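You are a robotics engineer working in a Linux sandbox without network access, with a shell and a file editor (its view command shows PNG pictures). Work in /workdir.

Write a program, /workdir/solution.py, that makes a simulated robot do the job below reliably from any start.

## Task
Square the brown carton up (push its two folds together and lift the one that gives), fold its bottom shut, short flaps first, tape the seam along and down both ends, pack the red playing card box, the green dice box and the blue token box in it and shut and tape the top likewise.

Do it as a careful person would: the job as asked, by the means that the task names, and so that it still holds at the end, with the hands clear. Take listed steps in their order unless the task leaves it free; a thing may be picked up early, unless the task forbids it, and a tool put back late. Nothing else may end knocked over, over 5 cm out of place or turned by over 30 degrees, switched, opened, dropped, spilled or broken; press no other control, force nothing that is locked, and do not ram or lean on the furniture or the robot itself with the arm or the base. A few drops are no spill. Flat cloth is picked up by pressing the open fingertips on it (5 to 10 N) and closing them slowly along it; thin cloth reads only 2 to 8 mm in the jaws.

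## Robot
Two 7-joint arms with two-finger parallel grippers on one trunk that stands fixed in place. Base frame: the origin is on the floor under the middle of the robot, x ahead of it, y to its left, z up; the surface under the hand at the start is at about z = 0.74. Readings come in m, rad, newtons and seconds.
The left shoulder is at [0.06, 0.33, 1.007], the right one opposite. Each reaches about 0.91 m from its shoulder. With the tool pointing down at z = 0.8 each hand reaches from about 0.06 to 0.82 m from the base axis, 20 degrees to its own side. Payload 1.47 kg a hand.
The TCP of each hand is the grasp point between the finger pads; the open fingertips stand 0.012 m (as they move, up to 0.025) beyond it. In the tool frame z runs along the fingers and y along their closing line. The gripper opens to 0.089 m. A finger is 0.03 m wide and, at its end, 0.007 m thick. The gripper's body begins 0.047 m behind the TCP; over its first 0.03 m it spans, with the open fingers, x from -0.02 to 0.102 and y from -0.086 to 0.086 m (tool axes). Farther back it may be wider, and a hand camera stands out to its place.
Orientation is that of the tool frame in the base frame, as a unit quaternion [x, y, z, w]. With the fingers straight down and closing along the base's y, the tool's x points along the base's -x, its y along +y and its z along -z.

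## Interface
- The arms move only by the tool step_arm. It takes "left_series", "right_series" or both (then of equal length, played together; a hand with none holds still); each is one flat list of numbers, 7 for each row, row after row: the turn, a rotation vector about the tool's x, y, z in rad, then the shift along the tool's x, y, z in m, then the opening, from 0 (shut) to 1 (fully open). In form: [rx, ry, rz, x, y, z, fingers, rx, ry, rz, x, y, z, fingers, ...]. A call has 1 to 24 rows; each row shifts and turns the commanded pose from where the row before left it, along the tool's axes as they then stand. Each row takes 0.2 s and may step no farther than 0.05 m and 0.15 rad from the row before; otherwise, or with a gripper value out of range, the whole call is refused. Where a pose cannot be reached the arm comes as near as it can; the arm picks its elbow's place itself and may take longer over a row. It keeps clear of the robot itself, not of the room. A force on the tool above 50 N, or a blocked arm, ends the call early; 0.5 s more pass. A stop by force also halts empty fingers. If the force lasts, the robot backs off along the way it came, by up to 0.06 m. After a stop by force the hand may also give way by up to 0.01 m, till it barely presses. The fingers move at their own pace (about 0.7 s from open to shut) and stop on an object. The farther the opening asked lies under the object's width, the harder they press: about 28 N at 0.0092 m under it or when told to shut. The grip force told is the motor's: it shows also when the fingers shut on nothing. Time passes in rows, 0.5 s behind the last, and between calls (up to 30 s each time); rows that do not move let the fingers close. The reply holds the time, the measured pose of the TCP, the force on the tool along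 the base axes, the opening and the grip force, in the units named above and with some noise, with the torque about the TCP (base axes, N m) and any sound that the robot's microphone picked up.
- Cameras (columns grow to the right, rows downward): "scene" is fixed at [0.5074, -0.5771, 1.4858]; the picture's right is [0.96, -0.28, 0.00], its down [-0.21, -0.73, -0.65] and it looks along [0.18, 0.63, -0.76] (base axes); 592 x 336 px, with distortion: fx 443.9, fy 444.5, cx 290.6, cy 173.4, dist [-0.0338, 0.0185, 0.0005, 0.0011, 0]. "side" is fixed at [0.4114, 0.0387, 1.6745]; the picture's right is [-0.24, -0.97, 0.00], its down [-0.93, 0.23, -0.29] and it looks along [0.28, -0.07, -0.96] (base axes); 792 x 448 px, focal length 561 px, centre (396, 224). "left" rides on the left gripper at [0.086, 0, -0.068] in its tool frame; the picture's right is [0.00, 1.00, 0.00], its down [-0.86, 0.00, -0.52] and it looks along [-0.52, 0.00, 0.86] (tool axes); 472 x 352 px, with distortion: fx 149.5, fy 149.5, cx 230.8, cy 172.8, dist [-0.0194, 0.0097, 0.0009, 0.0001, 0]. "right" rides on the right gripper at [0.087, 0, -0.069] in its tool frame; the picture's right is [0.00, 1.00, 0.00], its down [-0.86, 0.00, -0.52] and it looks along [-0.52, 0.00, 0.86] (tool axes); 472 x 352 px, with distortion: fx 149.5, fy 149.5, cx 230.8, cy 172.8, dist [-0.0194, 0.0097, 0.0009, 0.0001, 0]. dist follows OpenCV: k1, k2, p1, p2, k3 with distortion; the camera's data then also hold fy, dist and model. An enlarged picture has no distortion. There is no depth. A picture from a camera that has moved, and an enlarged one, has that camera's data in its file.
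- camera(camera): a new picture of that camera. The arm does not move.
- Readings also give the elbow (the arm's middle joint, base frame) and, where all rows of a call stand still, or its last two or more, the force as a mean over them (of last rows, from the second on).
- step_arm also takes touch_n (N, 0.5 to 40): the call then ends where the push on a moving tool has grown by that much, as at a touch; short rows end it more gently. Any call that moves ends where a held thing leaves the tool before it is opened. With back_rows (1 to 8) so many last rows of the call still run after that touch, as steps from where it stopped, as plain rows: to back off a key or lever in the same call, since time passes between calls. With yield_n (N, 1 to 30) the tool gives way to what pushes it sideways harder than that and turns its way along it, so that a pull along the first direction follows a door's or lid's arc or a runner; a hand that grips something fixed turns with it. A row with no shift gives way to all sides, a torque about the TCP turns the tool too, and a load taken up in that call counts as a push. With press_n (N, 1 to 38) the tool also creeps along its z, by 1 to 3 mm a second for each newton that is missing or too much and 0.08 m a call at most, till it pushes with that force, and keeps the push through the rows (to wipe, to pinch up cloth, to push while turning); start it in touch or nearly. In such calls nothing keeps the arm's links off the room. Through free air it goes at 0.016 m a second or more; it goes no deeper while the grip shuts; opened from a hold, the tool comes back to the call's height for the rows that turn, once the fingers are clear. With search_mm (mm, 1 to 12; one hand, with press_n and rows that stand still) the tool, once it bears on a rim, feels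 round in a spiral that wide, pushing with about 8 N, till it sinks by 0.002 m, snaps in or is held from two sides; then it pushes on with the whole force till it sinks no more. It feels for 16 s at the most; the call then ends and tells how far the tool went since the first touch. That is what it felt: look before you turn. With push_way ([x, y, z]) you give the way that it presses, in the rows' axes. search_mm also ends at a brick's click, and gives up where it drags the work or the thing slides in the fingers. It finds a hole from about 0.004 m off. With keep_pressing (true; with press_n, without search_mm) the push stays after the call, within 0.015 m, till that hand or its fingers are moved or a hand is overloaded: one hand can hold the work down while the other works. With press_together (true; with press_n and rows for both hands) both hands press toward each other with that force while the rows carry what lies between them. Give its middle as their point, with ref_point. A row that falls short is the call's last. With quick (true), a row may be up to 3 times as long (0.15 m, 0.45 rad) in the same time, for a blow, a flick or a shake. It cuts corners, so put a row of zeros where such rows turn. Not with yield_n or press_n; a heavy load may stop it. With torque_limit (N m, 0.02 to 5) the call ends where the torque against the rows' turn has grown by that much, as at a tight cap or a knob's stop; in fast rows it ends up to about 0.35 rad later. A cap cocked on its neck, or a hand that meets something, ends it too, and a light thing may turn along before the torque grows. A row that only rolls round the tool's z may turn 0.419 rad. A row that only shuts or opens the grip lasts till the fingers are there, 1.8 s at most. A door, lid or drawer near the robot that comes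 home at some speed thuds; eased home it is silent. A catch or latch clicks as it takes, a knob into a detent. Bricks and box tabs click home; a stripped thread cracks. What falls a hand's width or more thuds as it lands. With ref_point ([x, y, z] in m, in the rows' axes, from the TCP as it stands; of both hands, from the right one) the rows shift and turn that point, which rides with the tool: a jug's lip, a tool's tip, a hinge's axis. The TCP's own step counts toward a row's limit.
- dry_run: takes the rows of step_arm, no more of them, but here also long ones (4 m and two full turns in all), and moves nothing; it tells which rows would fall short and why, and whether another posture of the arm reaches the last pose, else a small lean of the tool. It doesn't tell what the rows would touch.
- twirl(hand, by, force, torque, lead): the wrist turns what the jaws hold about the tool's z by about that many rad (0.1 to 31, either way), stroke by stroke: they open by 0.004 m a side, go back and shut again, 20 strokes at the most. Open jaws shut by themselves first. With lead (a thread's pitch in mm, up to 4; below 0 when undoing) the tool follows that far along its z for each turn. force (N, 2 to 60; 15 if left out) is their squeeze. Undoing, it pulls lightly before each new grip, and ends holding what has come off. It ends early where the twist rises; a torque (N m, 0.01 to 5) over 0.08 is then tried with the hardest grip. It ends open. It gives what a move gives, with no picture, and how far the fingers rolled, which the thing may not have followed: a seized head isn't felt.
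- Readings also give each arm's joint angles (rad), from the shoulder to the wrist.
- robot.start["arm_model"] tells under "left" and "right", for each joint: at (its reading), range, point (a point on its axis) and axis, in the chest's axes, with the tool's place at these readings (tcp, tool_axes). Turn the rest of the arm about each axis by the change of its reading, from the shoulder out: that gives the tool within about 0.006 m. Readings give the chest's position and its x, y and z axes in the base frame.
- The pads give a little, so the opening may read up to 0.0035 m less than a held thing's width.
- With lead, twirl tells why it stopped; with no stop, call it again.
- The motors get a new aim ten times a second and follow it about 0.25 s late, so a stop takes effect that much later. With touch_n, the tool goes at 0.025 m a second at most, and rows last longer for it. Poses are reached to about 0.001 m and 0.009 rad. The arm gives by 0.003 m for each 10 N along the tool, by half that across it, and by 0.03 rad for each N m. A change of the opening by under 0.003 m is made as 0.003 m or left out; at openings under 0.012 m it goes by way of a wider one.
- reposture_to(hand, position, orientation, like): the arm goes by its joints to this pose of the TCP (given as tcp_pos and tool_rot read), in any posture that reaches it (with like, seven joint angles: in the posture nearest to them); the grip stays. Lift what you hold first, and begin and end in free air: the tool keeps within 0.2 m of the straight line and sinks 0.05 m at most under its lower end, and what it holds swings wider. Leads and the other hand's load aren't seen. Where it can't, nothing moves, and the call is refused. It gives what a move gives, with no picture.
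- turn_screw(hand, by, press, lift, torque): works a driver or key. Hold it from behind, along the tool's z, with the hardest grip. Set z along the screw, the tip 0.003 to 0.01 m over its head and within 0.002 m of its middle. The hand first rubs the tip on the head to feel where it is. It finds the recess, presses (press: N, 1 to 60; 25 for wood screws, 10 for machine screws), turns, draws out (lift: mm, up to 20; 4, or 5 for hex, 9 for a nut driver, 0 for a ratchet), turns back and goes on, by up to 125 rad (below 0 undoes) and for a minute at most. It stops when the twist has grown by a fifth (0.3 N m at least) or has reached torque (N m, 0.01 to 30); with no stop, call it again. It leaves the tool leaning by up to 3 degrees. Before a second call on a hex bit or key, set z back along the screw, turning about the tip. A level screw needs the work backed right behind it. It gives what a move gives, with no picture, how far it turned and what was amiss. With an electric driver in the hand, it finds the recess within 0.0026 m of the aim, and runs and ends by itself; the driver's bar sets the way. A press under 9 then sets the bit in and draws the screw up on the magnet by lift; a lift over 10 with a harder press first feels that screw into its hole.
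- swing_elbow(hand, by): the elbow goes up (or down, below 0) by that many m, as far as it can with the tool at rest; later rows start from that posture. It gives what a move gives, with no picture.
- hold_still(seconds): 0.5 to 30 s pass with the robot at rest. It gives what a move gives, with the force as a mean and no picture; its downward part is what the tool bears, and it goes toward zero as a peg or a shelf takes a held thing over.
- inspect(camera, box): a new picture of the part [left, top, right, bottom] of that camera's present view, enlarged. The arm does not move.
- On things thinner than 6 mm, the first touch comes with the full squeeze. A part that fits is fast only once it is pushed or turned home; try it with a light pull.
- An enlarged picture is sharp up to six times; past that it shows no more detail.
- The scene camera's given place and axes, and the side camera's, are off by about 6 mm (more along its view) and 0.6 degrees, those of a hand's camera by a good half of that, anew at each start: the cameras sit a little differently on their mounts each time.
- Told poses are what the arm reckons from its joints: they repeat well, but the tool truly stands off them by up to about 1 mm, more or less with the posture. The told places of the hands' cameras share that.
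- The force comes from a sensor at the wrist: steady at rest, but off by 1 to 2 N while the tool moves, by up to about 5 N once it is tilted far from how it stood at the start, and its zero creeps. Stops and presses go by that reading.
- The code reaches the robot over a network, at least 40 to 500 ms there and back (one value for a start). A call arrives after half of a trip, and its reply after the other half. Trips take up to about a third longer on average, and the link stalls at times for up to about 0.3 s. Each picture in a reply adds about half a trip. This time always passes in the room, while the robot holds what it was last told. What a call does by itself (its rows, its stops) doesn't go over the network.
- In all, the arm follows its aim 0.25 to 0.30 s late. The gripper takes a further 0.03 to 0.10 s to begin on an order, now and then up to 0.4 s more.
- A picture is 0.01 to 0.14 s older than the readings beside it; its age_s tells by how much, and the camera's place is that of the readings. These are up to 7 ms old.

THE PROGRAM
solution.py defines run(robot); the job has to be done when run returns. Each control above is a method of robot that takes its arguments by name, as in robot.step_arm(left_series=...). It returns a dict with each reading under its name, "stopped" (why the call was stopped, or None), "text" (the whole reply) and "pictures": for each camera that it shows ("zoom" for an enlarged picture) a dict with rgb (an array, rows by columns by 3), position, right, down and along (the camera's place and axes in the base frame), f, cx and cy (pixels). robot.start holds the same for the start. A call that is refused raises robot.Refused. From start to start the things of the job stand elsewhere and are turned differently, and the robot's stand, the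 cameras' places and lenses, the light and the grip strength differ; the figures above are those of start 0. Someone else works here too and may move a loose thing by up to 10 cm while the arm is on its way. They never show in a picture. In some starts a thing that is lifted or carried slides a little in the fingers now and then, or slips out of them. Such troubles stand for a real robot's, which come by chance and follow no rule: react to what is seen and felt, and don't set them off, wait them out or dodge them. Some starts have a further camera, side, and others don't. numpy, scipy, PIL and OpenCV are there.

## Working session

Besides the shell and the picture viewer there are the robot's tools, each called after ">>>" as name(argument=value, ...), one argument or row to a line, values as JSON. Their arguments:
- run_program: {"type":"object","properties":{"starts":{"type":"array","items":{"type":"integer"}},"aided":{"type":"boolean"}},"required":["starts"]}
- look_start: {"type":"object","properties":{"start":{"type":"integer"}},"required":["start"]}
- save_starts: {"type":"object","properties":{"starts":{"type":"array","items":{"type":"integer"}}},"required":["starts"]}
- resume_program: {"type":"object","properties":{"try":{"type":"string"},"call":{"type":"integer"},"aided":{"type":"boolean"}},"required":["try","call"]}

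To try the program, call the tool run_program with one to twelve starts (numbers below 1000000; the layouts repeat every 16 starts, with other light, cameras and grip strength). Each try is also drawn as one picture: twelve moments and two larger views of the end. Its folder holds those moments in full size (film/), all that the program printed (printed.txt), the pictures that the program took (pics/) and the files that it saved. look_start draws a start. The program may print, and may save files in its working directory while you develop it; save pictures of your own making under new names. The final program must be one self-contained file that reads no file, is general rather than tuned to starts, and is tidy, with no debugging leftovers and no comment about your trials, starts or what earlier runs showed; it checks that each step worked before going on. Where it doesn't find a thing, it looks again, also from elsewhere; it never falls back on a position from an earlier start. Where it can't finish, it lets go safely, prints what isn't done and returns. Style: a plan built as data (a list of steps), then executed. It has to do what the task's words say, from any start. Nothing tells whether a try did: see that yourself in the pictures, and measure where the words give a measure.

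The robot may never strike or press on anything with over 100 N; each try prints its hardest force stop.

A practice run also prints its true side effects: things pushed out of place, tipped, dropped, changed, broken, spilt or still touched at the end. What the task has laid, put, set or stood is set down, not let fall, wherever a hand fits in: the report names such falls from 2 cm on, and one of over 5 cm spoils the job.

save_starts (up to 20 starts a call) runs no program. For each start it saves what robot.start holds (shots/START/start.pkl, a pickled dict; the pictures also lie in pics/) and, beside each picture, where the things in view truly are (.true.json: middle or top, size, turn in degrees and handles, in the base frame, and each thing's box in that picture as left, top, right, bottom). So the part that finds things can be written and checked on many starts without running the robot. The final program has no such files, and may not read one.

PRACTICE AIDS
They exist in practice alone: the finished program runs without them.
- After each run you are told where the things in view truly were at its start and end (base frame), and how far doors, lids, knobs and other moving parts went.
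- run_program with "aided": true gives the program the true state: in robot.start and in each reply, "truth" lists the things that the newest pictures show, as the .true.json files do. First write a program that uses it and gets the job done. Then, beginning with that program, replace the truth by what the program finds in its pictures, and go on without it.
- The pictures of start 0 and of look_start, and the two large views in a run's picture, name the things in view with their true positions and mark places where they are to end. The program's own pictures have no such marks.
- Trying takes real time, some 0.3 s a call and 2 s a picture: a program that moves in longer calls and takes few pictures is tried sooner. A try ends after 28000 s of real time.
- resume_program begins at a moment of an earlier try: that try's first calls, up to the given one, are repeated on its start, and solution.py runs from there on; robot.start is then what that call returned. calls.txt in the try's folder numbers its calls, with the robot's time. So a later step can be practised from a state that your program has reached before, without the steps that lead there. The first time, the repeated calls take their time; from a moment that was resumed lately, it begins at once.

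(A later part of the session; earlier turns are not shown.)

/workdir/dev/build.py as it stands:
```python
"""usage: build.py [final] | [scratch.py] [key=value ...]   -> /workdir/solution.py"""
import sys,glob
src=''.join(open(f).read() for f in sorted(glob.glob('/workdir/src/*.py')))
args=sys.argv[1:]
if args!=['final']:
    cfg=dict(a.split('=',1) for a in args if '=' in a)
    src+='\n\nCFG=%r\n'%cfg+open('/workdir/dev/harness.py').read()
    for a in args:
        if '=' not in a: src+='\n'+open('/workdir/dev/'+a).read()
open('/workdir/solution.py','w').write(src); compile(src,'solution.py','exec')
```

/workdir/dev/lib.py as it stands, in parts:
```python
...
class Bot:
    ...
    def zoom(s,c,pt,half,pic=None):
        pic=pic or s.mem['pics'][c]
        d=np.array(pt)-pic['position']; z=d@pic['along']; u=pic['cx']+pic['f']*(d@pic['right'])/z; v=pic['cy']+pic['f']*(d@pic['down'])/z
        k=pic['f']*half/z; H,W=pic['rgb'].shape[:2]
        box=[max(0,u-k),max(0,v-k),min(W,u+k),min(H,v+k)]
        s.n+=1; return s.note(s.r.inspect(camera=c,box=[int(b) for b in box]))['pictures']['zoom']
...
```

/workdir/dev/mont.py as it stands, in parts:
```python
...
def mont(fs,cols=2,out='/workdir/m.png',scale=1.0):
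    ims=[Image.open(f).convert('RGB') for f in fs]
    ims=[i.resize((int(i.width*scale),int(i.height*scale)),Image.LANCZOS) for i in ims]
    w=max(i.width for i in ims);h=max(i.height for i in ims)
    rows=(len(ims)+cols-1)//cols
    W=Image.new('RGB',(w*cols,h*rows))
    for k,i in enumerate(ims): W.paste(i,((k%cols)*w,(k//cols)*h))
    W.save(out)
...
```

>>> resume_program(
  try="065_start34",
  call=109,
  aided=true,
)

```text
start 34: the program ran to its end; ended at 543 s after 156 calls; force stops 0; side effects: none; picture: runs/077_start34/film.png
truly, at the start (base frame, m): brown carton middle [0.469, 0.0, 0.742], turned -71.0 degrees; red playing card box middle [0.653, 0.164, 0.75], turned 170.0 degrees; brown carton inside top [0.431, -0.013, 0.813], turned -71.0 degrees; green dice box middle [0.754, 0.114, 0.758], turned 84.0 degrees; blue token box middle [0.436, 0.17, 0.756], turned 110.0 degrees; brown carton back bottom flap middle [0.437, -0.159, 0.751], turned to 0.0 degrees (shut 90.0, open 0.0); brown carton back wall middle [0.514, -0.132, 0.751], turned to 178.0 degrees (shut 90.0, open 0.0); brown carton right bottom flap middle [0.451, -0.186, 0.744], turned to -0.0 degrees (shut 90.0, open 0.0); brown carton right wall middle [0.524, -0.161, 0.744], turned to 2.0 degrees (shut 90.0, open 0.0); brown carton front bottom flap middle [0.392, -0.026, 0.742], turned to 0.0 degrees (shut 90.0, open 0.0); brown carton back top flap middle [0.591, -0.105, 0.751], turned to 0.0 degrees (shut 90.0, open 0.0); brown carton left bottom flap middle [0.386, 0.003, 0.748], turned to 0.0 degrees (shut 90.0, open 0.0); brown carton left wall middle [0.459, 0.029, 0.748], turned to 2.0 degrees (shut 90.0, open 0.0); brown carton front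 top flap middle [0.545, 0.027, 0.742], turned to 0.0 degrees (shut 90.0, open 0.0); brown carton left top flap middle [0.532, 0.054, 0.748], turned to 0.0 degrees (shut 90.0, open 0.0)
truly, at the end (base frame, m): brown carton middle [0.419, -0.143, 0.856], turned -73.0 degrees; red playing card box middle [0.653, 0.164, 0.75], turned 170.0 degrees; brown carton inside top [0.488, -0.122, 0.896], turned -73.0 degrees; green dice box middle [0.754, 0.114, 0.758], turned 84.0 degrees; blue token box middle [0.436, 0.17, 0.756], turned 110.0 degrees; brown carton right bottom flap middle [0.507, -0.184, 0.898], turned to 90.0 degrees (shut 90.0, open 0.0); brown carton right wall middle [0.518, -0.218, 0.856], turned to 90.5 degrees (shut 90.0, open 0.0); brown carton left bottom flap middle [0.469, -0.058, 0.898], turned to 90.0 degrees (shut 90.0, open 0.0); brown carton left wall middle [0.458, -0.024, 0.856], turned to 90.5 degrees (shut 90.0, open 0.0); brown carton front bottom flap middle [0.454, -0.132, 0.902], turned to 90.3 degrees (shut 90.0, open 0.0); brown carton back bottom flap middle [0.522, -0.11, 0.902], turned to 90.3 degrees (shut 90.0, open 0.0); brown carton back wall middle [0.556, -0.099, 0.856], turned to 89.5 degrees (shut 90.0, open 0.0); brown carton right top flap middle [0.517, -0.218, 0.779], turned to -0.0 degrees (shut 90.0, open 0.0); brown carton left top flap middle [0.458, -0.024, 0.779], turned to -0.0 degrees (shut 90.0, open 0.0); brown carton front top flap middle [0.42, -0.142, 0.775], turned to 1.0 degrees (shut 90.0, open 0.0); brown carton back top flap middle [0.556, -0.099, 0.775], turned to 0.5 degrees (shut 90.0, open 0.0)
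truly, parts that move: brown carton back bottom flap turns from 90 (shut) to 0 (open) degrees: 0 at the start, 0 to 90.3 on the way, 90.3 at the end; brown carton back wall turns from 90 (shut) to 0 (open) degrees: 178 at the start, 45 to 178 on the way, 89.5 at the end; brown carton right bottom flap turns from 90 (shut) to 0 (open) degrees: -0 at the start, -0 to 165.9 on the way, 90 at the end; brown carton right wall turns from 90 (shut) to 0 (open) degrees: 2 at the start, 2 to 135 on the way, 90.5 at the end; brown carton front bottom flap turns from 90 (shut) to 0 (open) degrees: 0 at the start, 0 to 90.4 on the way, 90.3 at the end; brown carton back top flap turns from 90 (shut) to 0 (open) degrees: 0 at the start, -0.4 to 1.6 on the way, 0.5 at the end; brown carton left bottom flap turns from 90 (shut) to 0 (open) degrees: 0 at the start, 0 to 164.5 on the way, 90 at the end; brown carton left wall turns from 90 (shut) to 0 (open) degrees: 2 at the start, 2 to 135 on the way, 90.5 at the end
tape the bottom: the tape gun has slid in the fingers
tape the bottom: the tape gun has slid in the fingers
8@109 9@120 10@247 11@260 12@265 t 542 real 575
```

```bash
cd /workdir; cp dev/solution_075.py solution.py; grep -E "PRACTICE|HELD|SIGHT|TROUBLE|TEXT stopped|SEAM|=====" runs/077_start34/log.txt | sed 's/TEXT stopped in/STOP/; s/(right hand): the force.*//' | cut -c1-130
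```

```text
109 ===== 8 take the tape gun
113 SIGHT gun True  [ 0.753 -0.394 25.389] err -0.2 -0.6 0.4
115 SIGHT gun True  [ 0.753 -0.393 25.381] err 0.2 -0.2 0.4
115 PRACTICE SLIDE 0.065
120 ===== 9 tape the bottom
125 GUNHELD False 0.56
126 GUNHELD False 0.53
132 GUNHELD False 0.45
135 t275 tape>return_gun>carry_gun_home R F[ 1.3 -0.3 -0.3] w22.0/28 e10.0 sw8 q[ 1.5  0.4 -2.2] STOP row 5 
138 SIGHT gun True  [ 0.762 -0.382 25.939] err 0.4 -0.3 -0.1
140 TROUBLE Failure('the tape gun has slid in the fingers') tape:1798
144 SIGHT gun False  [ 0.762 -0.382 25.939] err ?
149 SIGHT gun True  [ 0.762 -0.383 26.21 ] err ?
153 SIGHT gun True  [ 0.763 -0.383 25.849] err 0.9 -0.8 -0.2
155 SIGHT gun True  [ 0.762 -0.383 25.858] err 0.3 -0.7 -0.1
155 PRACTICE SLIDE 0.045
165 GUNHELD False 0.45
166 GUNHELD False 0.44
172 GUNHELD False 0.50
175 t365 tape>return_gun>carry_gun_home R F[-0.5 -0.4 -1. ] w22.0/28 e8.0 sw-2 q[ 1.7  0.6 -2.3] STOP row 5 
178 SIGHT gun True  [ 0.749 -0.396 25.454] err -0.2 -0.8 0.5
180 TROUBLE Failure('the tape gun has slid in the fingers') tape:1798
184 SIGHT gun False  [ 0.749 -0.396 25.454] err ?
189 SIGHT gun True  [ 0.749 -0.396 25.81 ] err ?
193 SIGHT gun True  [ 0.749 -0.396 25.47 ] err -0.0 -0.6 0.5
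195 SIGHT gun True  [ 0.749 -0.396 25.412] err -0.2 -1.1 0.4
195 PRACTICE SLIDE 0.02
205 HELD gun slip [21.2  1.5 -3.6] [-0.   1.2  0.2] err [ 0.4 -2.4 -1.7]
205 GUNHELD True 0.85
247 ===== 10 put the gun back
248 HELD gun slip [21.9  1.3 -4. ] [ 0.   1.6 -0.2] err [ 0.9 -2.7 -2. ]
248 GUNHELD True 0.77
253 HELD gun slip [20.   1.7 -4. ] [-0.   2.9  0.3] err [-0.1  0.3 -0.4]
253 GUNHELD True 0.94
255 t529 return_gun>carry_gun_home>lower R F[-0.5 -0.3  2.1] w22.0/28 e8.5 sw44 q[-0.9 -0.1 -0.4] STOP row 5 
258 SIGHT gun True  [ 0.753 -0.394 24.992] err 0.5 -0.2 -0.0
260 ===== 11 look the bottom over
265 SEAM True
```

```bash
cd /workdir/dev; python build.py final; cp ../solution.py solution_078.py; cp -r ../src src_078; diff ../solution.py solution_075.py | grep -c '^[<>]'; grep -nE "open\(|pickle|truth|np\.load|imwrite" ../solution.py; awk 'length>130' ../solution.py | wc -l
```

```text
61
0
```

>>> run_program(
  starts=[88,89,90,91,92,93,94,95],
)

```text
start 88: the program ran to its end; ended at 926 s after 427 calls; force stops 0; side effects: none; picture: runs/078_start88/film.png
truly, at the start (base frame, m): brown carton middle [0.566, -0.185, 0.742], turned -101.0 degrees; red playing card box middle [0.6, -0.012, 0.75], turned 71.0 degrees; brown carton inside top [0.527, -0.178, 0.813], turned -101.0 degrees; green dice box middle [0.805, -0.021, 0.758], turned -66.0 degrees; blue token box middle [0.711, 0.013, 0.756], turned 79.0 degrees; brown carton back wall middle [0.54, -0.322, 0.751], turned to 178.0 degrees (shut 90.0, open 0.0); brown carton back bottom flap middle [0.46, -0.307, 0.751], turned to 0.0 degrees (shut 90.0, open 0.0); brown carton back top flap middle [0.62, -0.337, 0.751], turned to 0.0 degrees (shut 90.0, open 0.0);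 brown carton left bottom flap middle [0.495, -0.141, 0.748], turned to 0.0 degrees (shut 90.0, open 0.0); brown carton front bottom flap middle [0.486, -0.17, 0.742], turned to 0.0 degrees (shut 90.0, open 0.0); brown carton left wall middle [0.571, -0.155, 0.748], turned to 2.0 degrees (shut 90.0, open 0.0); brown carton front top flap middle [0.645, -0.2, 0.742], turned to 0.0 degrees (shut 90.0, open 0.0); brown carton left top flap middle [0.647, -0.17, 0.748], turned to 0.0 degrees (shut 90.0, open 0.0); red tape gun middle [0.585, -0.622, 0.769], turned -5.0 degrees; leaflet middle [0.909, -0.348, 0.873], turned -101.0 degrees
truly, at the end (base frame, m): brown carton middle [0.556, -0.264, 0.787], turned -79.0 degrees; red playing card box middle [0.495, -0.274, 0.753], turned -79.0 degrees; brown carton inside top [0.485, -0.277, 0.748], turned -79.0 degrees; green dice box middle [0.445, -0.283, 0.78], turned -169.0 degrees; blue token box middle [0.518, -0.27, 0.779], turned 101.0 degrees; brown carton right top flap middle [0.498, -0.34, 0.829], turned to 90.0 degrees (shut 90.0, open 0.0); brown carton left top flap middle [0.472, -0.21, 0.829], turned to 90.0 degrees (shut 90.0, open 0.0); brown carton front top flap middle [0.521, -0.271, 0.833], turned to 90.3 degrees (shut 90.0, open 0.0); brown carton back top flap middle [0.449, -0.28, 0.833], turned to 90.3 degrees (shut 90.0, open 0.0); brown carton right wall middle [0.504, -0.375, 0.787], turned to 91.5 degrees (shut 90.0, open 0.0); brown carton left wall middle [0.466, -0.175, 0.787], turned to 91.5 degrees (shut 90.0, open 0.0); brown carton back wall middle [0.414, -0.287, 0.787], turned to 88.5 degrees (shut 90.0, open 0.0); brown carton left bottom flap middle [0.472, -0.21, 0.745], turned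 to 89.7 degrees (shut 90.0, open 0.0); brown carton front bottom flap middle [0.521, -0.271, 0.742], turned to 90.0 degrees (shut 90.0, open 0.0); brown carton back bottom flap middle [0.449, -0.28, 0.742], turned to 90.0 degrees (shut 90.0, open 0.0); red tape gun middle [0.585, -0.622, 0.769], turned -6.0 degrees
truly, parts that move: brown carton back wall turns from 90 (shut) to 0 (open) degrees: 178 at the start, 45 to 178 on the way, 88.5 at the end; brown carton back bottom flap turns from 90 (shut) to 0 (open) degrees: 0 at the start, 0 to 90.3 on the way, 90 at the end; brown carton back top flap turns from 90 (shut) to 0 (open) degrees: 0 at the start, -100.5 to 90.4 on the way, 90.3 at the end; brown carton left bottom flap turns from 90 (shut) to 0 (open) degrees: 0 at the start, 0 to 167.8 on the way, 89.7 at the end; brown carton front bottom flap turns from 90 (shut) to 0 (open) degrees: 0 at the start, 0 to 90.4 on the way, 90 at the end; brown carton left wall turns from 90 (shut) to 0 (open) degrees: 2 at the start, 2 to 135 on the way, 91.5 at the end; brown carton front top flap turns from 90 (shut) to 0 (open) degrees: 0 at the start, -102.9 to 90.3 on the way, 90.3 at the end; brown carton left top flap turns from 90 (shut) to 0 (open) degrees: 0 at the start, 0 to 165.2 on the way, 90 at the end
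The carton is packed and taped.

start 89: the program ran to its end; ended at 745 s after 402 calls; force stops 0; side effects: none; picture: runs/078_start89/film.png
truly, at the start (base frame, m): red playing card box middle [0.437, 0.085, 0.75], turned 177.0 degrees; brown carton inside top [0.515, -0.085, 0.813], turned -97.0 degrees; green dice box middle [0.586, 0.078, 0.758], turned -167.0 degrees; blue token box middle [0.704, 0.138, 0.756], turned 75.0 degrees; brown carton back bottom flap middle [0.455, -0.219, 0.751], turned to 0.0 degrees (shut 90.0, open 0.0); brown carton right bottom flap middle [0.455, -0.249, 0.744], turned to -0.0 degrees (shut 90.0, open 0.0); brown carton front bottom flap middle [0.473, -0.08, 0.742], turned to 0.0 degrees (shut 90.0, open 0.0); brown carton back wall middle [0.536, -0.229, 0.751], turned to 178.0 degrees (shut 90.0, open 0.0); brown carton left bottom flap middle [0.481, -0.05, 0.748], turned to 0.0 degrees (shut 90.0, open 0.0); brown carton right wall middle [0.532, -0.259, 0.744], turned to 2.0 degrees (shut 90.0, open 0.0); brown carton left wall middle [0.558, -0.06, 0.748], turned to 2.0 degrees (shut 90.0, open 0.0); brown carton back top flap middle [0.616, -0.24, 0.751], turned to 0.0 degrees (shut 90.0, open 0.0); brown carton right top flap middle [0.609, -0.269, 0.744], turned to -0.0 degrees (shut 90.0, open 0.0); brown carton front top flap middle [0.635, -0.101, 0.742], turned to 0.0 degrees (shut 90.0, open 0.0); brown carton left top flap middle [0.635, -0.07, 0.748], turned to 0.0 degrees (shut 90.0, open 0.0)
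truly, at the end (base frame, m): brown carton middle [0.562, -0.211, 0.787], turned -78.0 degrees; red playing card box middle [0.492, -0.224, 0.753], turned 102.0 degrees; brown carton inside top [0.491, -0.226, 0.748], turned -78.0 degrees; green dice box middle [0.453, -0.234, 0.781], turned 102.0 degrees; blue token box middle [0.522, -0.218, 0.779], turned 102.0 degrees; brown carton right top flap middle [0.505, -0.29, 0.829], turned to 90.2 degrees (shut 90.0, open 0.0); brown carton left top flap middle [0.477, -0.161, 0.829], turned to 90.2 degrees (shut 90.0, open 0.0); brown carton front top flap middle [0.527, -0.218, 0.833], turned to 90.3 degrees (shut 90.0, open 0.0); brown carton back top flap middle [0.456, -0.232, 0.833], turned to 90.3 degrees (shut 90.0, open 0.0); brown carton right wall middle [0.513, -0.325, 0.787], turned to 90.3 degrees (shut 90.0, open 0.0); brown carton left wall middle [0.47, -0.126, 0.787], turned to 90.3 degrees (shut 90.0, open 0.0); brown carton back wall middle [0.421, -0.24, 0.787], turned to 89.7 degrees (shut 90.0, open 0.0); brown carton left bottom flap middle [0.477, -0.161, 0.745], turned to 89.7 degrees (shut 90.0, open 0.0); brown carton front bottom flap middle [0.527, -0.218, 0.742], turned to 90.0 degrees (shut 90.0, open 0.0); brown carton back bottom flap middle [0.456, -0.232, 0.742], turned to 90.0 degrees (shut 90.0, open 0.0); red tape gun middle [0.718, -0.453, 0.769], turned -11.0 degrees
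truly, parts that move: brown carton back bottom flap turns from 90 (shut) to 0 (open) degrees: 0 at the start, 0 to 90.3 on the way, 90 at the end; brown carton right bottom flap turns from 90 (shut) to 0 (open) degrees: -0 at the start, -0 to 163.9 on the way, 89.7 at the end; brown carton front bottom flap turns from 90 (shut) to 0 (open) degrees: 0 at the start, 0 to 90.4 on the way, 90 at the end; brown carton back wall turns from 90 (shut) to 0 (open) degrees: 178 at the start, 45.2 to 178 on the way, 89.7 at the end; brown carton left bottom flap turns from 90 (shut) to 0 (open) degrees: 0 at the start, 0 to 164.1 on the way, 89.7 at the end; brown carton right wall turns from 90 (shut) to 0 (open) degrees: 2 at the start, 2 to 134.8 on the way, 90.3 at the end; brown carton left wall turns from 90 (shut) to 0 (open) degrees: 2 at the start, 2 to 134.8 on the way, 90.3 at the end; brown carton back top flap turns from 90 (shut) to 0 (open) degrees: 0 at the start, -101.9 to 90.4 on the way, 90.3 at the end
The carton is packed and taped.

start 90: the program ran to its end; ended at 1061 s after 211 calls; force stops 0; side effects: none; picture: runs/078_start90/film.png
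truly, at the start (base frame, m): red playing card box middle [0.503, -0.025, 0.75], turned 31.0 degrees; brown carton inside top [0.465, -0.189, 0.813], turned -112.0 degrees; green dice box middle [0.72, -0.207, 0.758], turned 66.0 degrees; blue token box middle [0.663, -0.098, 0.756], turned 173.0 degrees; brown carton left bottom flap middle [0.441, -0.147, 0.748], turned to 0.0 degrees (shut 90.0, open 0.0); brown carton left wall middle [0.513, -0.176, 0.748], turned to 2.0 degrees (shut 90.0, open 0.0); brown carton back wall middle [0.45, -0.334, 0.751], turned to 178.0 degrees (shut 90.0, open 0.0); brown carton front bottom flap middle [0.426, -0.174, 0.742], turned to 0.0 degrees (shut 90.0, open 0.0); brown carton right wall middle [0.439, -0.362, 0.744], turned to 2.0 degrees (shut 90.0, open 0.0); brown carton back bottom flap middle [0.374, -0.304, 0.751], turned to 0.0 degrees (shut 90.0, open 0.0); brown carton back top flap middle [0.525, -0.364, 0.751], turned to 0.0 degrees (shut 90.0, open 0.0); brown carton right bottom flap middle [0.367, -0.333, 0.744], turned to -0.0 degrees (shut 90.0, open 0.0); brown carton right top flap middle [0.511, -0.39, 0.744], turned to -0.0 degrees (shut 90.0, open 0.0); brown carton left top flap middle [0.585, -0.205, 0.748], turned to 0.0 degrees (shut 90.0, open 0.0); brown carton front top flap middle [0.577, -0.234, 0.742], turned to 0.0 degrees (shut 90.0, open 0.0); red tape gun middle [0.589, -0.605, 0.769], turned 15.0 degrees
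truly, at the end (base frame, m): brown carton middle [0.396, -0.279, 0.856], turned -84.0 degrees; red playing card box middle [0.503, -0.025, 0.75], turned 31.0 degrees; brown carton inside top [0.467, -0.271, 0.896], turned -84.0 degrees; green dice box middle [0.72, -0.207, 0.758], turned 66.0 degrees; blue token box middle [0.663, -0.098, 0.756], turned 173.0 degrees; brown carton left bottom flap middle [0.46, -0.204, 0.9], turned to 87.0 degrees (shut 90.0, open 0.0); brown carton left wall middle [0.456, -0.168, 0.856], turned to 91.0 degrees (shut 90.0, open 0.0); brown carton front bottom flap middle [0.42, -0.276, 0.929], turned to 42.1 degrees (shut 90.0, open 0.0); brown carton back bottom flap middle [0.515, -0.263, 0.929], turned to 42.0 degrees (shut 90.0, open 0.0); brown carton back wall middle [0.538, -0.26, 0.856], turned to 89.0 degrees (shut 90.0, open 0.0); brown carton right bottom flap middle [0.474, -0.335, 0.9], turned to 87.1 degrees (shut 90.0, open 0.0); brown carton left top flap middle [0.456, -0.168, 0.779], turned to -0.0 degrees (shut 90.0, open 0.0); valve spool middle [0.424, -0.782, 0.764], turned -98.0 degrees; valve spool middle [0.416, -0.833, 0.764], turned -98.0 degrees; brown carton right wall middle [0.478, -0.371, 0.856], turned to 91.0 degrees (shut 90.0, open 0.0); white washer middle [0.505, -0.793, 0.758], turned 82.0 degrees
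truly, parts that move: brown carton left bottom flap turns from 90 (shut) to 0 (open) degrees: 0 at the start, 0 to 165 on the way, 87 at the end; brown carton left wall turns from 90 (shut) to 0 (open) degrees: 2 at the start, 2 to 134.8 on the way, 91 at the end; brown carton back wall turns from 90 (shut) to 0 (open) degrees: 178 at the start, 45.2 to 178 on the way, 89 at the end; brown carton front bottom flap turns from 90 (shut) to 0 (open) degrees: 0 at the start, 0 to 84.7 on the way, 42.1 at the end; brown carton right wall turns from 90 (shut) to 0 (open) degrees: 2 at the start, 2 to 134.8 on the way, 91 at the end; brown carton back bottom flap turns from 90 (shut) to 0 (open) degrees: 0 at the start, 0 to 85.2 on the way, 42 at the end; brown carton back top flap turns from 90 (shut) to 0 (open) degrees: 0 at the start, -0.1 to 0.3 on the way, 0.3 at the end; brown carton right bottom flap turns from 90 (shut) to 0 (open) degrees: -0 at the start, -0 to 166 on the way, 87.1 at the end
take the tape gun: the tape gun is not between the fingers
take the tape gun: not found: tape gun
take the tape gun: not found: tape gun
take the tape gun: not found: tape gun
take the tape gun: not found: tape gun
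take the tape gun: not found: tape gun
Not done: take the tape gun; tape the bottom; put the gun back; look the bottom over; lay the carton on its side; stand it upright; spread the top's long flaps; pack the red playing card box; pack the green dice box; pack the blue token box; fold the top's short flaps; fold the top's long flaps; take the tape gun again; tape the top; put the gun back for good; look the top over; take the hands clear

start 91: the program ran to its end; ended at 828 s after 411 calls; force stops 0; side effects: none; picture: runs/078_start91/film.png
truly, at the start (base frame, m): red playing card box middle [0.428, -0.037, 0.75], turned 155.0 degrees; brown carton inside top [0.642, -0.154, 0.813], turned -91.0 degrees; green dice box middle [0.652, 0.015, 0.758], turned 151.0 degrees; blue token box middle [0.779, 0.001, 0.756], turned -75.0 degrees; brown carton back bottom flap middle [0.597, -0.293, 0.751], turned to 0.0 degrees (shut 90.0, open 0.0); brown carton right bottom flap middle [0.601, -0.324, 0.744], turned to -0.0 degrees (shut 90.0, open 0.0); brown carton back wall middle [0.679, -0.295, 0.751], turned to 178.0 degrees (shut 90.0, open 0.0); brown carton front bottom flap middle [0.6, -0.153, 0.742], turned to 0.0 degrees (shut 90.0, open 0.0); brown carton right wall middle [0.678, -0.325, 0.744], turned to 2.0 degrees (shut 90.0, open 0.0); brown carton left bottom flap middle [0.604, -0.123, 0.748], turned to 0.0 degrees (shut 90.0, open 0.0); brown carton left wall middle [0.682, -0.125, 0.748], turned to 2.0 degrees (shut 90.0, open 0.0); brown carton back top flap middle [0.76, -0.296, 0.751], turned to 0.0 degrees (shut 90.0, open 0.0); red tape gun middle [0.563, -0.543, 0.769], turned -4.0 degrees; brown carton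 right top flap middle [0.756, -0.326, 0.744], turned to -0.0 degrees (shut 90.0, open 0.0); brown carton front top flap middle [0.763, -0.156, 0.742], turned to 0.0 degrees (shut 90.0, open 0.0); brown carton left top flap middle [0.759, -0.126, 0.748], turned to 0.0 degrees (shut 90.0, open 0.0)
truly, at the end (base frame, m): brown carton middle [0.551, -0.234, 0.787], turned -73.0 degrees; red playing card box middle [0.481, -0.253, 0.753], turned 106.0 degrees; brown carton inside top [0.482, -0.254, 0.748], turned -73.0 degrees; green dice box middle [0.446, -0.263, 0.781], turned -163.0 degrees; blue token box middle [0.51, -0.244, 0.779], turned -73.0 degrees; brown carton right top flap middle [0.501, -0.315, 0.829], turned to 90.0 degrees (shut 90.0, open 0.0); brown carton left top flap middle [0.461, -0.189, 0.829], turned to 90.0 degrees (shut 90.0, open 0.0); brown carton front top flap middle [0.516, -0.244, 0.833], turned to 90.3 degrees (shut 90.0, open 0.0); brown carton back top flap middle [0.446, -0.26, 0.833], turned to 90.3 degrees (shut 90.0, open 0.0); brown carton right wall middle [0.51, -0.35, 0.787], turned to 92.0 degrees (shut 90.0, open 0.0); brown carton left wall middle [0.452, -0.154, 0.787], turned to 92.0 degrees (shut 90.0, open 0.0); brown carton back wall middle [0.412, -0.27, 0.787], turned to 88.0 degrees (shut 90.0, open 0.0); red tape gun middle [0.563, -0.542, 0.769], turned -4.0 degrees; brown carton left bottom flap middle [0.461, -0.189, 0.745], turned to 89.7 degrees (shut 90.0, open 0.0); brown carton front bottom flap middle [0.516, -0.244, 0.742], turned to 90.0 degrees (shut 90.0, open 0.0); brown carton back bottom flap middle [0.446, -0.26, 0.742], turned to 90.0 degrees (shut 90.0, open 0.0)
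truly, parts that move: brown carton back bottom flap turns from 90 (shut) to 0 (open) degrees: 0 at the start, 0 to 90.3 on the way, 90 at the end; brown carton right bottom flap turns from 90 (shut) to 0 (open) degrees: -0 at the start, -0 to 166.8 on the way, 89.7 at the end; brown carton back wall turns from 90 (shut) to 0 (open) degrees: 178 at the start, 45.2 to 178 on the way, 88 at the end; brown carton front bottom flap turns from 90 (shut) to 0 (open) degrees: 0 at the start, 0 to 90.4 on the way, 90 at the end; brown carton right wall turns from 90 (shut) to 0 (open) degrees: 2 at the start, 2 to 134.9 on the way, 92 at the end; brown carton left bottom flap turns from 90 (shut) to 0 (open) degrees: 0 at the start, 0 to 166.5 on the way, 89.7 at the end; brown carton left wall turns from 90 (shut) to 0 (open) degrees: 2 at the start, 2 to 134.8 on the way, 92 at the end; brown carton back top flap turns from 90 (shut) to 0 (open) degrees: 0 at the start, -99.5 to 90.4 on the way, 90.3 at the end
The carton is packed and taped.

start 92: the program ran to its end; ended at 1041 s after 521 calls; force stops 0; side effects: tt washer0 tipped; tt spool0 was pushed out of place; tt spool1 was pushed out of place; tt washer0 was pushed out of place; picture: runs/078_start92/film.png
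truly, at the start (base frame, m): brown carton middle [0.565, -0.1, 0.742], turned -63.0 degrees; red playing card box middle [0.437, 0.129, 0.75], turned 11.0 degrees; brown carton inside top [0.53, -0.119, 0.813], turned -63.0 degrees; green dice box middle [0.557, 0.087, 0.758], turned 60.0 degrees; blue token box middle [0.654, 0.13, 0.756], turned -141.0 degrees; brown carton back bottom flap middle [0.557, -0.262, 0.751], turned to 0.0 degrees (shut 90.0, open 0.0); brown carton back wall middle [0.629, -0.225, 0.751], turned to 178.0 degrees (shut 90.0, open 0.0); brown carton front bottom flap middle [0.493, -0.138, 0.742], turned to 0.0 degrees (shut 90.0, open 0.0); brown carton left bottom flap middle [0.482, -0.109, 0.748], turned to 0.0 degrees (shut 90.0, open 0.0); brown carton left wall middle [0.551, -0.074, 0.748], turned to 2.0 degrees (shut 90.0, open 0.0); brown carton back top flap middle [0.702, -0.187, 0.751], turned to 0.0 degrees (shut 90.0, open 0.0); brown carton front top flap middle [0.637, -0.063, 0.742], turned to 0.0 degrees (shut 90.0, open 0.0); brown carton left top flap middle [0.62, -0.038, 0.748], turned to 0.0 degrees (shut 90.0, open 0.0); red tape gun middle [0.658, -0.417, 0.769], turned -3.0 degrees; valve spool middle [0.562, -0.608, 0.764], turned -82.0 degrees; white washer middle [0.643, -0.597, 0.758], turned 98.0 degrees
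truly, at the end (base frame, m): brown carton middle [0.537, -0.189, 0.787], turned -73.0 degrees; red playing card box middle [0.468, -0.208, 0.753], turned -73.0 degrees; brown carton inside top [0.468, -0.21, 0.748], turned -73.0 degrees; green dice box middle [0.431, -0.22, 0.781], turned -163.0 degrees; blue token box middle [0.498, -0.2, 0.779], turned -73.0 degrees; brown carton right top flap middle [0.488, -0.272, 0.829], turned to 90.0 degrees (shut 90.0, open 0.0); brown carton left top flap middle [0.447, -0.146, 0.829], turned to 90.0 degrees (shut 90.0, open 0.0); brown carton front top flap middle [0.502, -0.2, 0.833], turned to 90.3 degrees (shut 90.0, open 0.0); brown carton back top flap middle [0.433, -0.219, 0.833], turned to 90.3 degrees (shut 90.0, open 0.0); brown carton right wall middle [0.498, -0.306, 0.787], turned to 90.9 degrees (shut 90.0, open 0.0); brown carton left wall middle [0.437, -0.112, 0.787], turned to 90.9 degrees (shut 90.0, open 0.0); brown carton back wall middle [0.399, -0.229, 0.787], turned to 89.1 degrees (shut 90.0, open 0.0); brown carton left bottom flap middle [0.447, -0.146, 0.745], turned to 89.7 degrees (shut 90.0, open 0.0); red tape gun middle [0.657, -0.415, 0.769], turned -2.0 degrees; brown carton front bottom flap middle [0.502, -0.2, 0.742], turned to 90.0 degrees (shut 90.0, open 0.0); brown carton back bottom flap middle [0.433, -0.219, 0.742], turned to 90.0 degrees (shut 90.0, open 0.0)
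truly, parts that move: brown carton back bottom flap turns from 90 (shut) to 0 (open) degrees: 0 at the start, 0 to 90.3 on the way, 90 at the end; brown carton back wall turns from 90 (shut) to 0 (open) degrees: 178 at the start, 45.2 to 178 on the way, 89.1 at the end; brown carton front bottom flap turns from 90 (shut) to 0 (open) degrees: 0 at the start, 0 to 90.4 on the way, 90 at the end; brown carton left bottom flap turns from 90 (shut) to 0 (open) degrees: 0 at the start, 0 to 163.5 on the way, 89.7 at the end; brown carton left wall turns from 90 (shut) to 0 (open) degrees: 2 at the start, 2 to 134.8 on the way, 90.9 at the end; brown carton back top flap turns from 90 (shut) to 0 (open) degrees: 0 at the start, -100.7 to 90.4 on the way, 90.3 at the end; brown carton front top flap turns from 90 (shut) to 0 (open) degrees: 0 at the start, -102.3 to 90.3 on the way, 90.3 at the end; brown carton left top flap turns from 90 (shut) to 0 (open) degrees: 0 at the start, 0 to 163.9 on the way, 90 at the end
square the carton: a hand meets something beside the folds
tape the bottom: the tape gun has slid in the fingers
tape the bottom: the tape gun has slid in the fingers
put the gun back: the tape gun is not between the fingers
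The carton is packed and taped.

start 93: the program ran to its end; ended at 137 s after 85 calls; force stops 0; side effects: none; picture: runs/078_start93/film.png
truly, at the start (base frame, m): red playing card box middle [0.392, -0.042, 0.75], turned 166.0 degrees; brown carton inside top [0.502, -0.193, 0.813], turned -171.0 degrees; green dice box middle [0.515, -0.038, 0.758], turned 166.0 degrees; blue token box middle [0.654, 0.0, 0.756], turned 64.0 degrees; brown carton back top flap middle [0.384, -0.335, 0.751], turned to 0.0 degrees (shut 90.0, open 0.0); brown carton back wall middle [0.371, -0.255, 0.751], turned to 178.0 degrees (shut 90.0, open 0.0); brown carton front top flap middle [0.522, -0.312, 0.742], turned to 0.0 degrees (shut 90.0, open 0.0); brown carton left top flap middle [0.551, -0.304, 0.748], turned to 0.0 degrees (shut 90.0, open 0.0); red tape gun middle [0.484, -0.533, 0.769], turned 15.0 degrees; brown carton back bottom flap middle [0.357, -0.174, 0.751], turned to 0.0 degrees (shut 90.0, open 0.0); brown carton left wall middle [0.538, -0.227, 0.748], turned to 2.0 degrees (shut 90.0, open 0.0); brown carton front bottom flap middle [0.496, -0.152, 0.742], turned to 0.0 degrees (shut 90.0, open 0.0); brown carton left bottom flap middle [0.526, -0.151, 0.748], turned to 0.0 degrees (shut 90.0, open 0.0)
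truly, at the end (base frame, m): brown carton middle [0.509, -0.232, 0.742], turned -171.0 degrees; red playing card box middle [0.392, -0.042, 0.75], turned 166.0 degrees; brown carton inside top [0.502, -0.193, 0.813], turned -171.0 degrees; green dice box middle [0.515, -0.038, 0.758], turned 166.0 degrees; blue token box middle [0.654, 0.0, 0.756], turned 64.0 degrees; brown carton back top flap middle [0.384, -0.335, 0.751], turned to 0.0 degrees (shut 90.0, open 0.0); brown carton back bottom flap middle [0.357, -0.174, 0.751], turned to 0.0 degrees (shut 90.0, open 0.0); brown carton front bottom flap middle [0.496, -0.152, 0.742], turned to 0.0 degrees (shut 90.0, open 0.0); brown carton left bottom flap middle [0.526, -0.151, 0.748], turned to 0.0 degrees (shut 90.0, open 0.0); red tape gun middle [0.484, -0.533, 0.769], turned 15.0 degrees; brown carton front top flap middle [0.522, -0.312, 0.742], turned to 0.0 degrees (shut 90.0, open 0.0); brown carton left top flap middle [0.551, -0.304, 0.748], turned to 0.0 degrees (shut 90.0, open 0.0); brown carton back wall middle [0.371, -0.255, 0.751], turned to 178.0 degrees (shut 90.0, open 0.0); brown carton left wall middle [0.538, -0.227, 0.748], turned to 2.0 degrees (shut 90.0, open 0.0); leaflet middle [0.807, -0.313, 0.873], turned -90.0 degrees
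truly, parts that move: brown carton back top flap turns from 90 (shut) to 0 (open) degrees: 0 at the start, 0 to 0 on the way, 0 at the end; brown carton back wall turns from 90 (shut) to 0 (open) degrees: 178 at the start, 178 to 178 on the way, 178 at the end; brown carton front top flap turns from 90 (shut) to 0 (open) degrees: 0 at the start, 0 to 0 on the way, 0 at the end; brown carton left top flap turns from 90 (shut) to 0 (open) degrees: 0 at the start, 0 to 0 on the way, 0 at the end; brown carton back bottom flap turns from 90 (shut) to 0 (open) degrees: 0 at the start, 0 to 0 on the way, 0 at the end; brown carton left wall turns from 90 (shut) to 0 (open) degrees: 2 at the start, 2 to 2 on the way, 2 at the end; brown carton front bottom flap turns from 90 (shut) to 0 (open) degrees: 0 at the start, 0 to 0 on the way, 0 at the end; brown carton left bottom flap turns from 90 (shut) to 0 (open) degrees: 0 at the start, 0 to 0 on the way, 0 at the end
find the carton: the views of the carton do not agree
find the carton: the views of the carton do not agree
find the carton: the views of the carton do not agree
find the carton: the views of the carton do not agree
find the carton: the views of the carton do not agree
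find the carton: the views of the carton do not agree
Not done: find the carton; find the tape gun, the boxes and the free room; clear a place to work; slide the carton clear; square the carton; stand it bottom up; fold the bottom's short flaps; fold the bottom's long flaps; take the tape gun; tape the bottom; put the gun back; look the bottom over; lay the carton on its side; stand it upright; spread the top's long flaps; pack the red playing card box; pack the green dice box; pack the blue token box; fold the top's short flaps; fold the top's long flaps; take the tape gun again; tape the top; put the gun back for good; look the top over; take the hands clear

start 94: the program ran to its end; ended at 1065 s after 469 calls; force stops 0; side effects: none; picture: runs/078_start94/film.png
truly, at the start (base frame, m): brown carton middle [0.485, -0.122, 0.742], turned -60.0 degrees; red playing card box middle [0.495, 0.088, 0.75], turned 79.0 degrees; brown carton inside top [0.451, -0.141, 0.813], turned -60.0 degrees; green dice box middle [0.609, 0.093, 0.758], turned -105.0 degrees; blue token box middle [0.709, 0.042, 0.756], turned 151.0 degrees; brown carton left bottom flap middle [0.403, -0.134, 0.748], turned to 0.0 degrees (shut 90.0, open 0.0); brown carton front bottom flap middle [0.415, -0.162, 0.742], turned to 0.0 degrees (shut 90.0, open 0.0); brown carton back bottom flap middle [0.484, -0.283, 0.751], turned to 0.0 degrees (shut 90.0, open 0.0); brown carton left wall middle [0.47, -0.095, 0.748], turned to 2.0 degrees (shut 90.0, open 0.0); brown carton back wall middle [0.555, -0.243, 0.751], turned to 178.0 degrees (shut 90.0, open 0.0); brown carton left top flap middle [0.537, -0.057, 0.748], turned to 0.0 degrees (shut 90.0, open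 0.0); brown carton front top flap middle [0.556, -0.081, 0.742], turned to 0.0 degrees (shut 90.0, open 0.0); brown carton back top flap middle [0.625, -0.203, 0.751], turned to 0.0 degrees (shut 90.0, open 0.0)
truly, at the end (base frame, m): brown carton middle [0.524, -0.185, 0.787], turned -71.0 degrees; red playing card box middle [0.453, -0.208, 0.753], turned 109.0 degrees; brown carton inside top [0.456, -0.209, 0.748], turned -71.0 degrees; green dice box middle [0.423, -0.22, 0.781], turned 19.0 degrees; blue token box middle [0.487, -0.197, 0.779], turned 109.0 degrees; brown carton right top flap middle [0.479, -0.269, 0.829], turned to 90.0 degrees (shut 90.0, open 0.0); brown carton left top flap middle [0.433, -0.144, 0.829], turned to 90.0 degrees (shut 90.0, open 0.0); brown carton front top flap middle [0.491, -0.197, 0.833], turned to 90.3 degrees (shut 90.0, open 0.0); brown carton back top flap middle [0.421, -0.216, 0.833], turned to 90.3 degrees (shut 90.0, open 0.0); brown carton right wall middle [0.489, -0.303, 0.787], turned to 91.9 degrees (shut 90.0, open 0.0); brown carton left wall middle [0.422, -0.11, 0.787], turned to 91.9 degrees (shut 90.0, open 0.0); brown carton back wall middle [0.387, -0.228, 0.787], turned to 88.1 degrees (shut 90.0, open 0.0); brown carton left bottom flap middle [0.433, -0.144, 0.745], turned to 89.7 degrees (shut 90.0, open 0.0); red tape gun middle [0.569, -0.527, 0.769], turned -6.0 degrees; brown carton front bottom flap middle [0.491, -0.197, 0.742], turned to 90.0 degrees (shut 90.0, open 0.0); brown carton back bottom flap middle [0.421, -0.216, 0.742], turned to 90.0 degrees (shut 90.0, open 0.0)
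truly, parts that move: brown carton left bottom flap turns from 90 (shut) to 0 (open) degrees: 0 at the start, 0 to 167.3 on the way, 89.7 at the end; brown carton front bottom flap turns from 90 (shut) to 0 (open) degrees: 0 at the start, 0 to 90.4 on the way, 90 at the end; brown carton back bottom flap turns from 90 (shut) to 0 (open) degrees: 0 at the start, 0 to 90.3 on the way, 90 at the end; brown carton left wall turns from 90 (shut) to 0 (open) degrees: 2 at the start, 2 to 134.9 on the way, 91.9 at the end; brown carton back wall turns from 90 (shut) to 0 (open) degrees: 178 at the start, 45.1 to 178 on the way, 88.1 at the end; brown carton left top flap turns from 90 (shut) to 0 (open) degrees: 0 at the start, 0 to 165.2 on the way, 90 at the end; brown carton front top flap turns from 90 (shut) to 0 (open) degrees: 0 at the start, -103.9 to 90.3 on the way, 90.3 at the end; brown carton back top flap turns from 90 (shut) to 0 (open) degrees: 0 at the start, -102.7 to 90.4 on the way, 90.3 at the end
take the tape gun again: the tape gun is not between the fingers
tape the top: the tape gun has slid in the fingers
The carton is packed and taped.

start 95: the program ran to its end; ended at 847 s after 422 calls; force stops 0; side effects: none; picture: runs/078_start95/film.png
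truly, at the start (base frame, m): brown carton middle [0.652, -0.109, 0.742], turned -75.0 degrees; red playing card box middle [0.536, 0.126, 0.75], turned 7.0 degrees; brown carton inside top [0.614, -0.12, 0.813], turned -75.0 degrees; green dice box middle [0.484, 0.013, 0.758], turned -42.0 degrees; blue token box middle [0.668, 0.133, 0.756], turned 62.0 degrees; brown carton back bottom flap middle [0.611, -0.266, 0.751], turned to 0.0 degrees (shut 90.0, open 0.0); brown carton front bottom flap middle [0.574, -0.131, 0.742], turned to 0.1 degrees (shut 90.0, open 0.0); brown carton back wall middle [0.69, -0.244, 0.751], turned to 178.0 degrees (shut 90.0, open 0.0); brown carton left bottom flap middle [0.57, -0.101, 0.748], turned to 0.0 degrees (shut 90.0, open 0.0); red tape gun middle [0.633, -0.436, 0.769], turned -16.0 degrees; brown carton left wall middle [0.644, -0.08, 0.748], turned to 2.0 degrees (shut 90.0, open 0.0); brown carton back top flap middle [0.768, -0.222, 0.751], turned to -0.1 degrees (shut 90.0, open 0.0); brown carton front top flap middle [0.731, -0.087, 0.742], turned to 0.0 degrees (shut 90.0, open 0.0); brown carton left top flap middle [0.719, -0.06, 0.748], turned to 0.0 degrees (shut 90.0, open 0.0); valve spool middle [0.581, -0.638, 0.764], turned -88.0 degrees
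truly, at the end (base frame, m): brown carton middle [0.602, -0.166, 0.787], turned -75.0 degrees; red playing card box middle [0.533, -0.182, 0.753], turned -75.0 degrees; brown carton inside top [0.533, -0.184, 0.748], turned -75.0 degrees; green dice box middle [0.495, -0.192, 0.781], turned 105.0 degrees; blue token box middle [0.564, -0.175, 0.779], turned 105.0 degrees; brown carton right top flap middle [0.55, -0.246, 0.829], turned to 90.0 degrees (shut 90.0, open 0.0); brown carton left top flap middle [0.514, -0.119, 0.829], turned to 90.0 degrees (shut 90.0, open 0.0); brown carton front top flap middle [0.567, -0.175, 0.833], turned to 90.3 degrees (shut 90.0, open 0.0); brown carton back top flap middle [0.496, -0.19, 0.833], turned to 90.3 degrees (shut 90.0, open 0.0); brown carton right wall middle [0.558, -0.281, 0.787], turned to 91.6 degrees (shut 90.0, open 0.0); brown carton left wall middle [0.506, -0.084, 0.787], turned to 91.6 degrees (shut 90.0, open 0.0); brown carton back wall middle [0.462, -0.199, 0.787], turned to 88.4 degrees (shut 90.0, open 0.0); red tape gun middle [0.634, -0.436, 0.769], turned -17.0 degrees; brown carton left bottom flap middle [0.514, -0.119, 0.745], turned to 89.7 degrees (shut 90.0, open 0.0); brown carton front bottom flap middle [0.567, -0.175, 0.742], turned to 90.0 degrees (shut 90.0, open 0.0); brown carton back bottom flap middle [0.496, -0.19, 0.742], turned to 90.0 degrees (shut 90.0, open 0.0)
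truly, parts that move: brown carton back bottom flap turns from 90 (shut) to 0 (open) degrees: 0 at the start, 0 to 90.3 on the way, 90 at the end; brown carton front bottom flap turns from 90 (shut) to 0 (open) degrees: 0.1 at the start, 0.1 to 90.4 on the way, 90 at the end; brown carton back wall turns from 90 (shut) to 0 (open) degrees: 178 at the start, 45 to 178 on the way, 88.4 at the end; brown carton left bottom flap turns from 90 (shut) to 0 (open) degrees: 0 at the start, 0 to 166.7 on the way, 89.7 at the end; brown carton left wall turns from 90 (shut) to 0 (open) degrees: 2 at the start, 2 to 135 on the way, 91.6 at the end; brown carton back top flap turns from 90 (shut) to 0 (open) degrees: -0.1 at the start, -102.3 to 90.4 on the way, 90.3 at the end; brown carton front top flap turns from 90 (shut) to 0 (open) degrees: 0 at the start, -103.3 to 90.3 on the way, 90.3 at the end; brown carton left top flap turns from 90 (shut) to 0 (open) degrees: 0 at the start, 0 to 164.3 on the way, 90 at the end
The carton is packed and taped.
```

```bash
cd /workdir
grep -n "def find_carton" -B32 -A32 src/h_room.py | cut -d- -f2- | cut -c1-135; grep -n "def mount_errors" -A30 src/*.py | cut -d- -f3-; cd dev; python - <<'EOF'
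from mont import mont
import glob
fs=sorted(glob.glob('/workdir/runs/078_start93/pics/*zoom.png'))
print(len(fs)); mont(fs[:8],4,scale=.6)
EOF
```

```text
src/c_sight.py:205:def mount_errors(shots, outline):
    """The errors of the hand cameras' mounts, from shots (hand, pose, view, fit) of one thing at rest."""
    usual, middle = np.tile([0.0025] * 3 + [0.004] * 3, (2, 1)), np.mean([fit.place for *_, fit in shots], 0)

    def meaning(state):
        errors = dict(zip(HANDS, state[3:].reshape(2, 6) * usual))
        views = [corrected(view, pose, errors[hand]) for hand, pose, view, _ in shots]
        return errors, views, Place(*(middle + state[:3] * (0.001, 0.001, 0.5)))

    def misses(state):
        _, views, place = meaning(state)
        points = outline.placed(place, ())[1]
        parts = [0.25 * weights * ((view.project(points[seen]) - pixels) * normals).sum(1)
                 for view, (seen, pixels, normals, weights) in zip(views, matched)]
        return np.concatenate([*parts, 0.5 * state[3:]])

    best, matched = np.zeros(15), [outline.matches(view, fit.place, (), 0.003) for *_, view, fit in shots]
    for window in (0.003, 0.002, 0.002, 0.001, 0.001):
        best = least_squares(misses, best, loss="soft_l1", f_scale=0.3, diff_step=1e-3, ftol=1e-4).x
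        errors, views, place = meaning(best)
        matched = [outline.matches(view, place, (), window) for view in views]
    return errors
48
```

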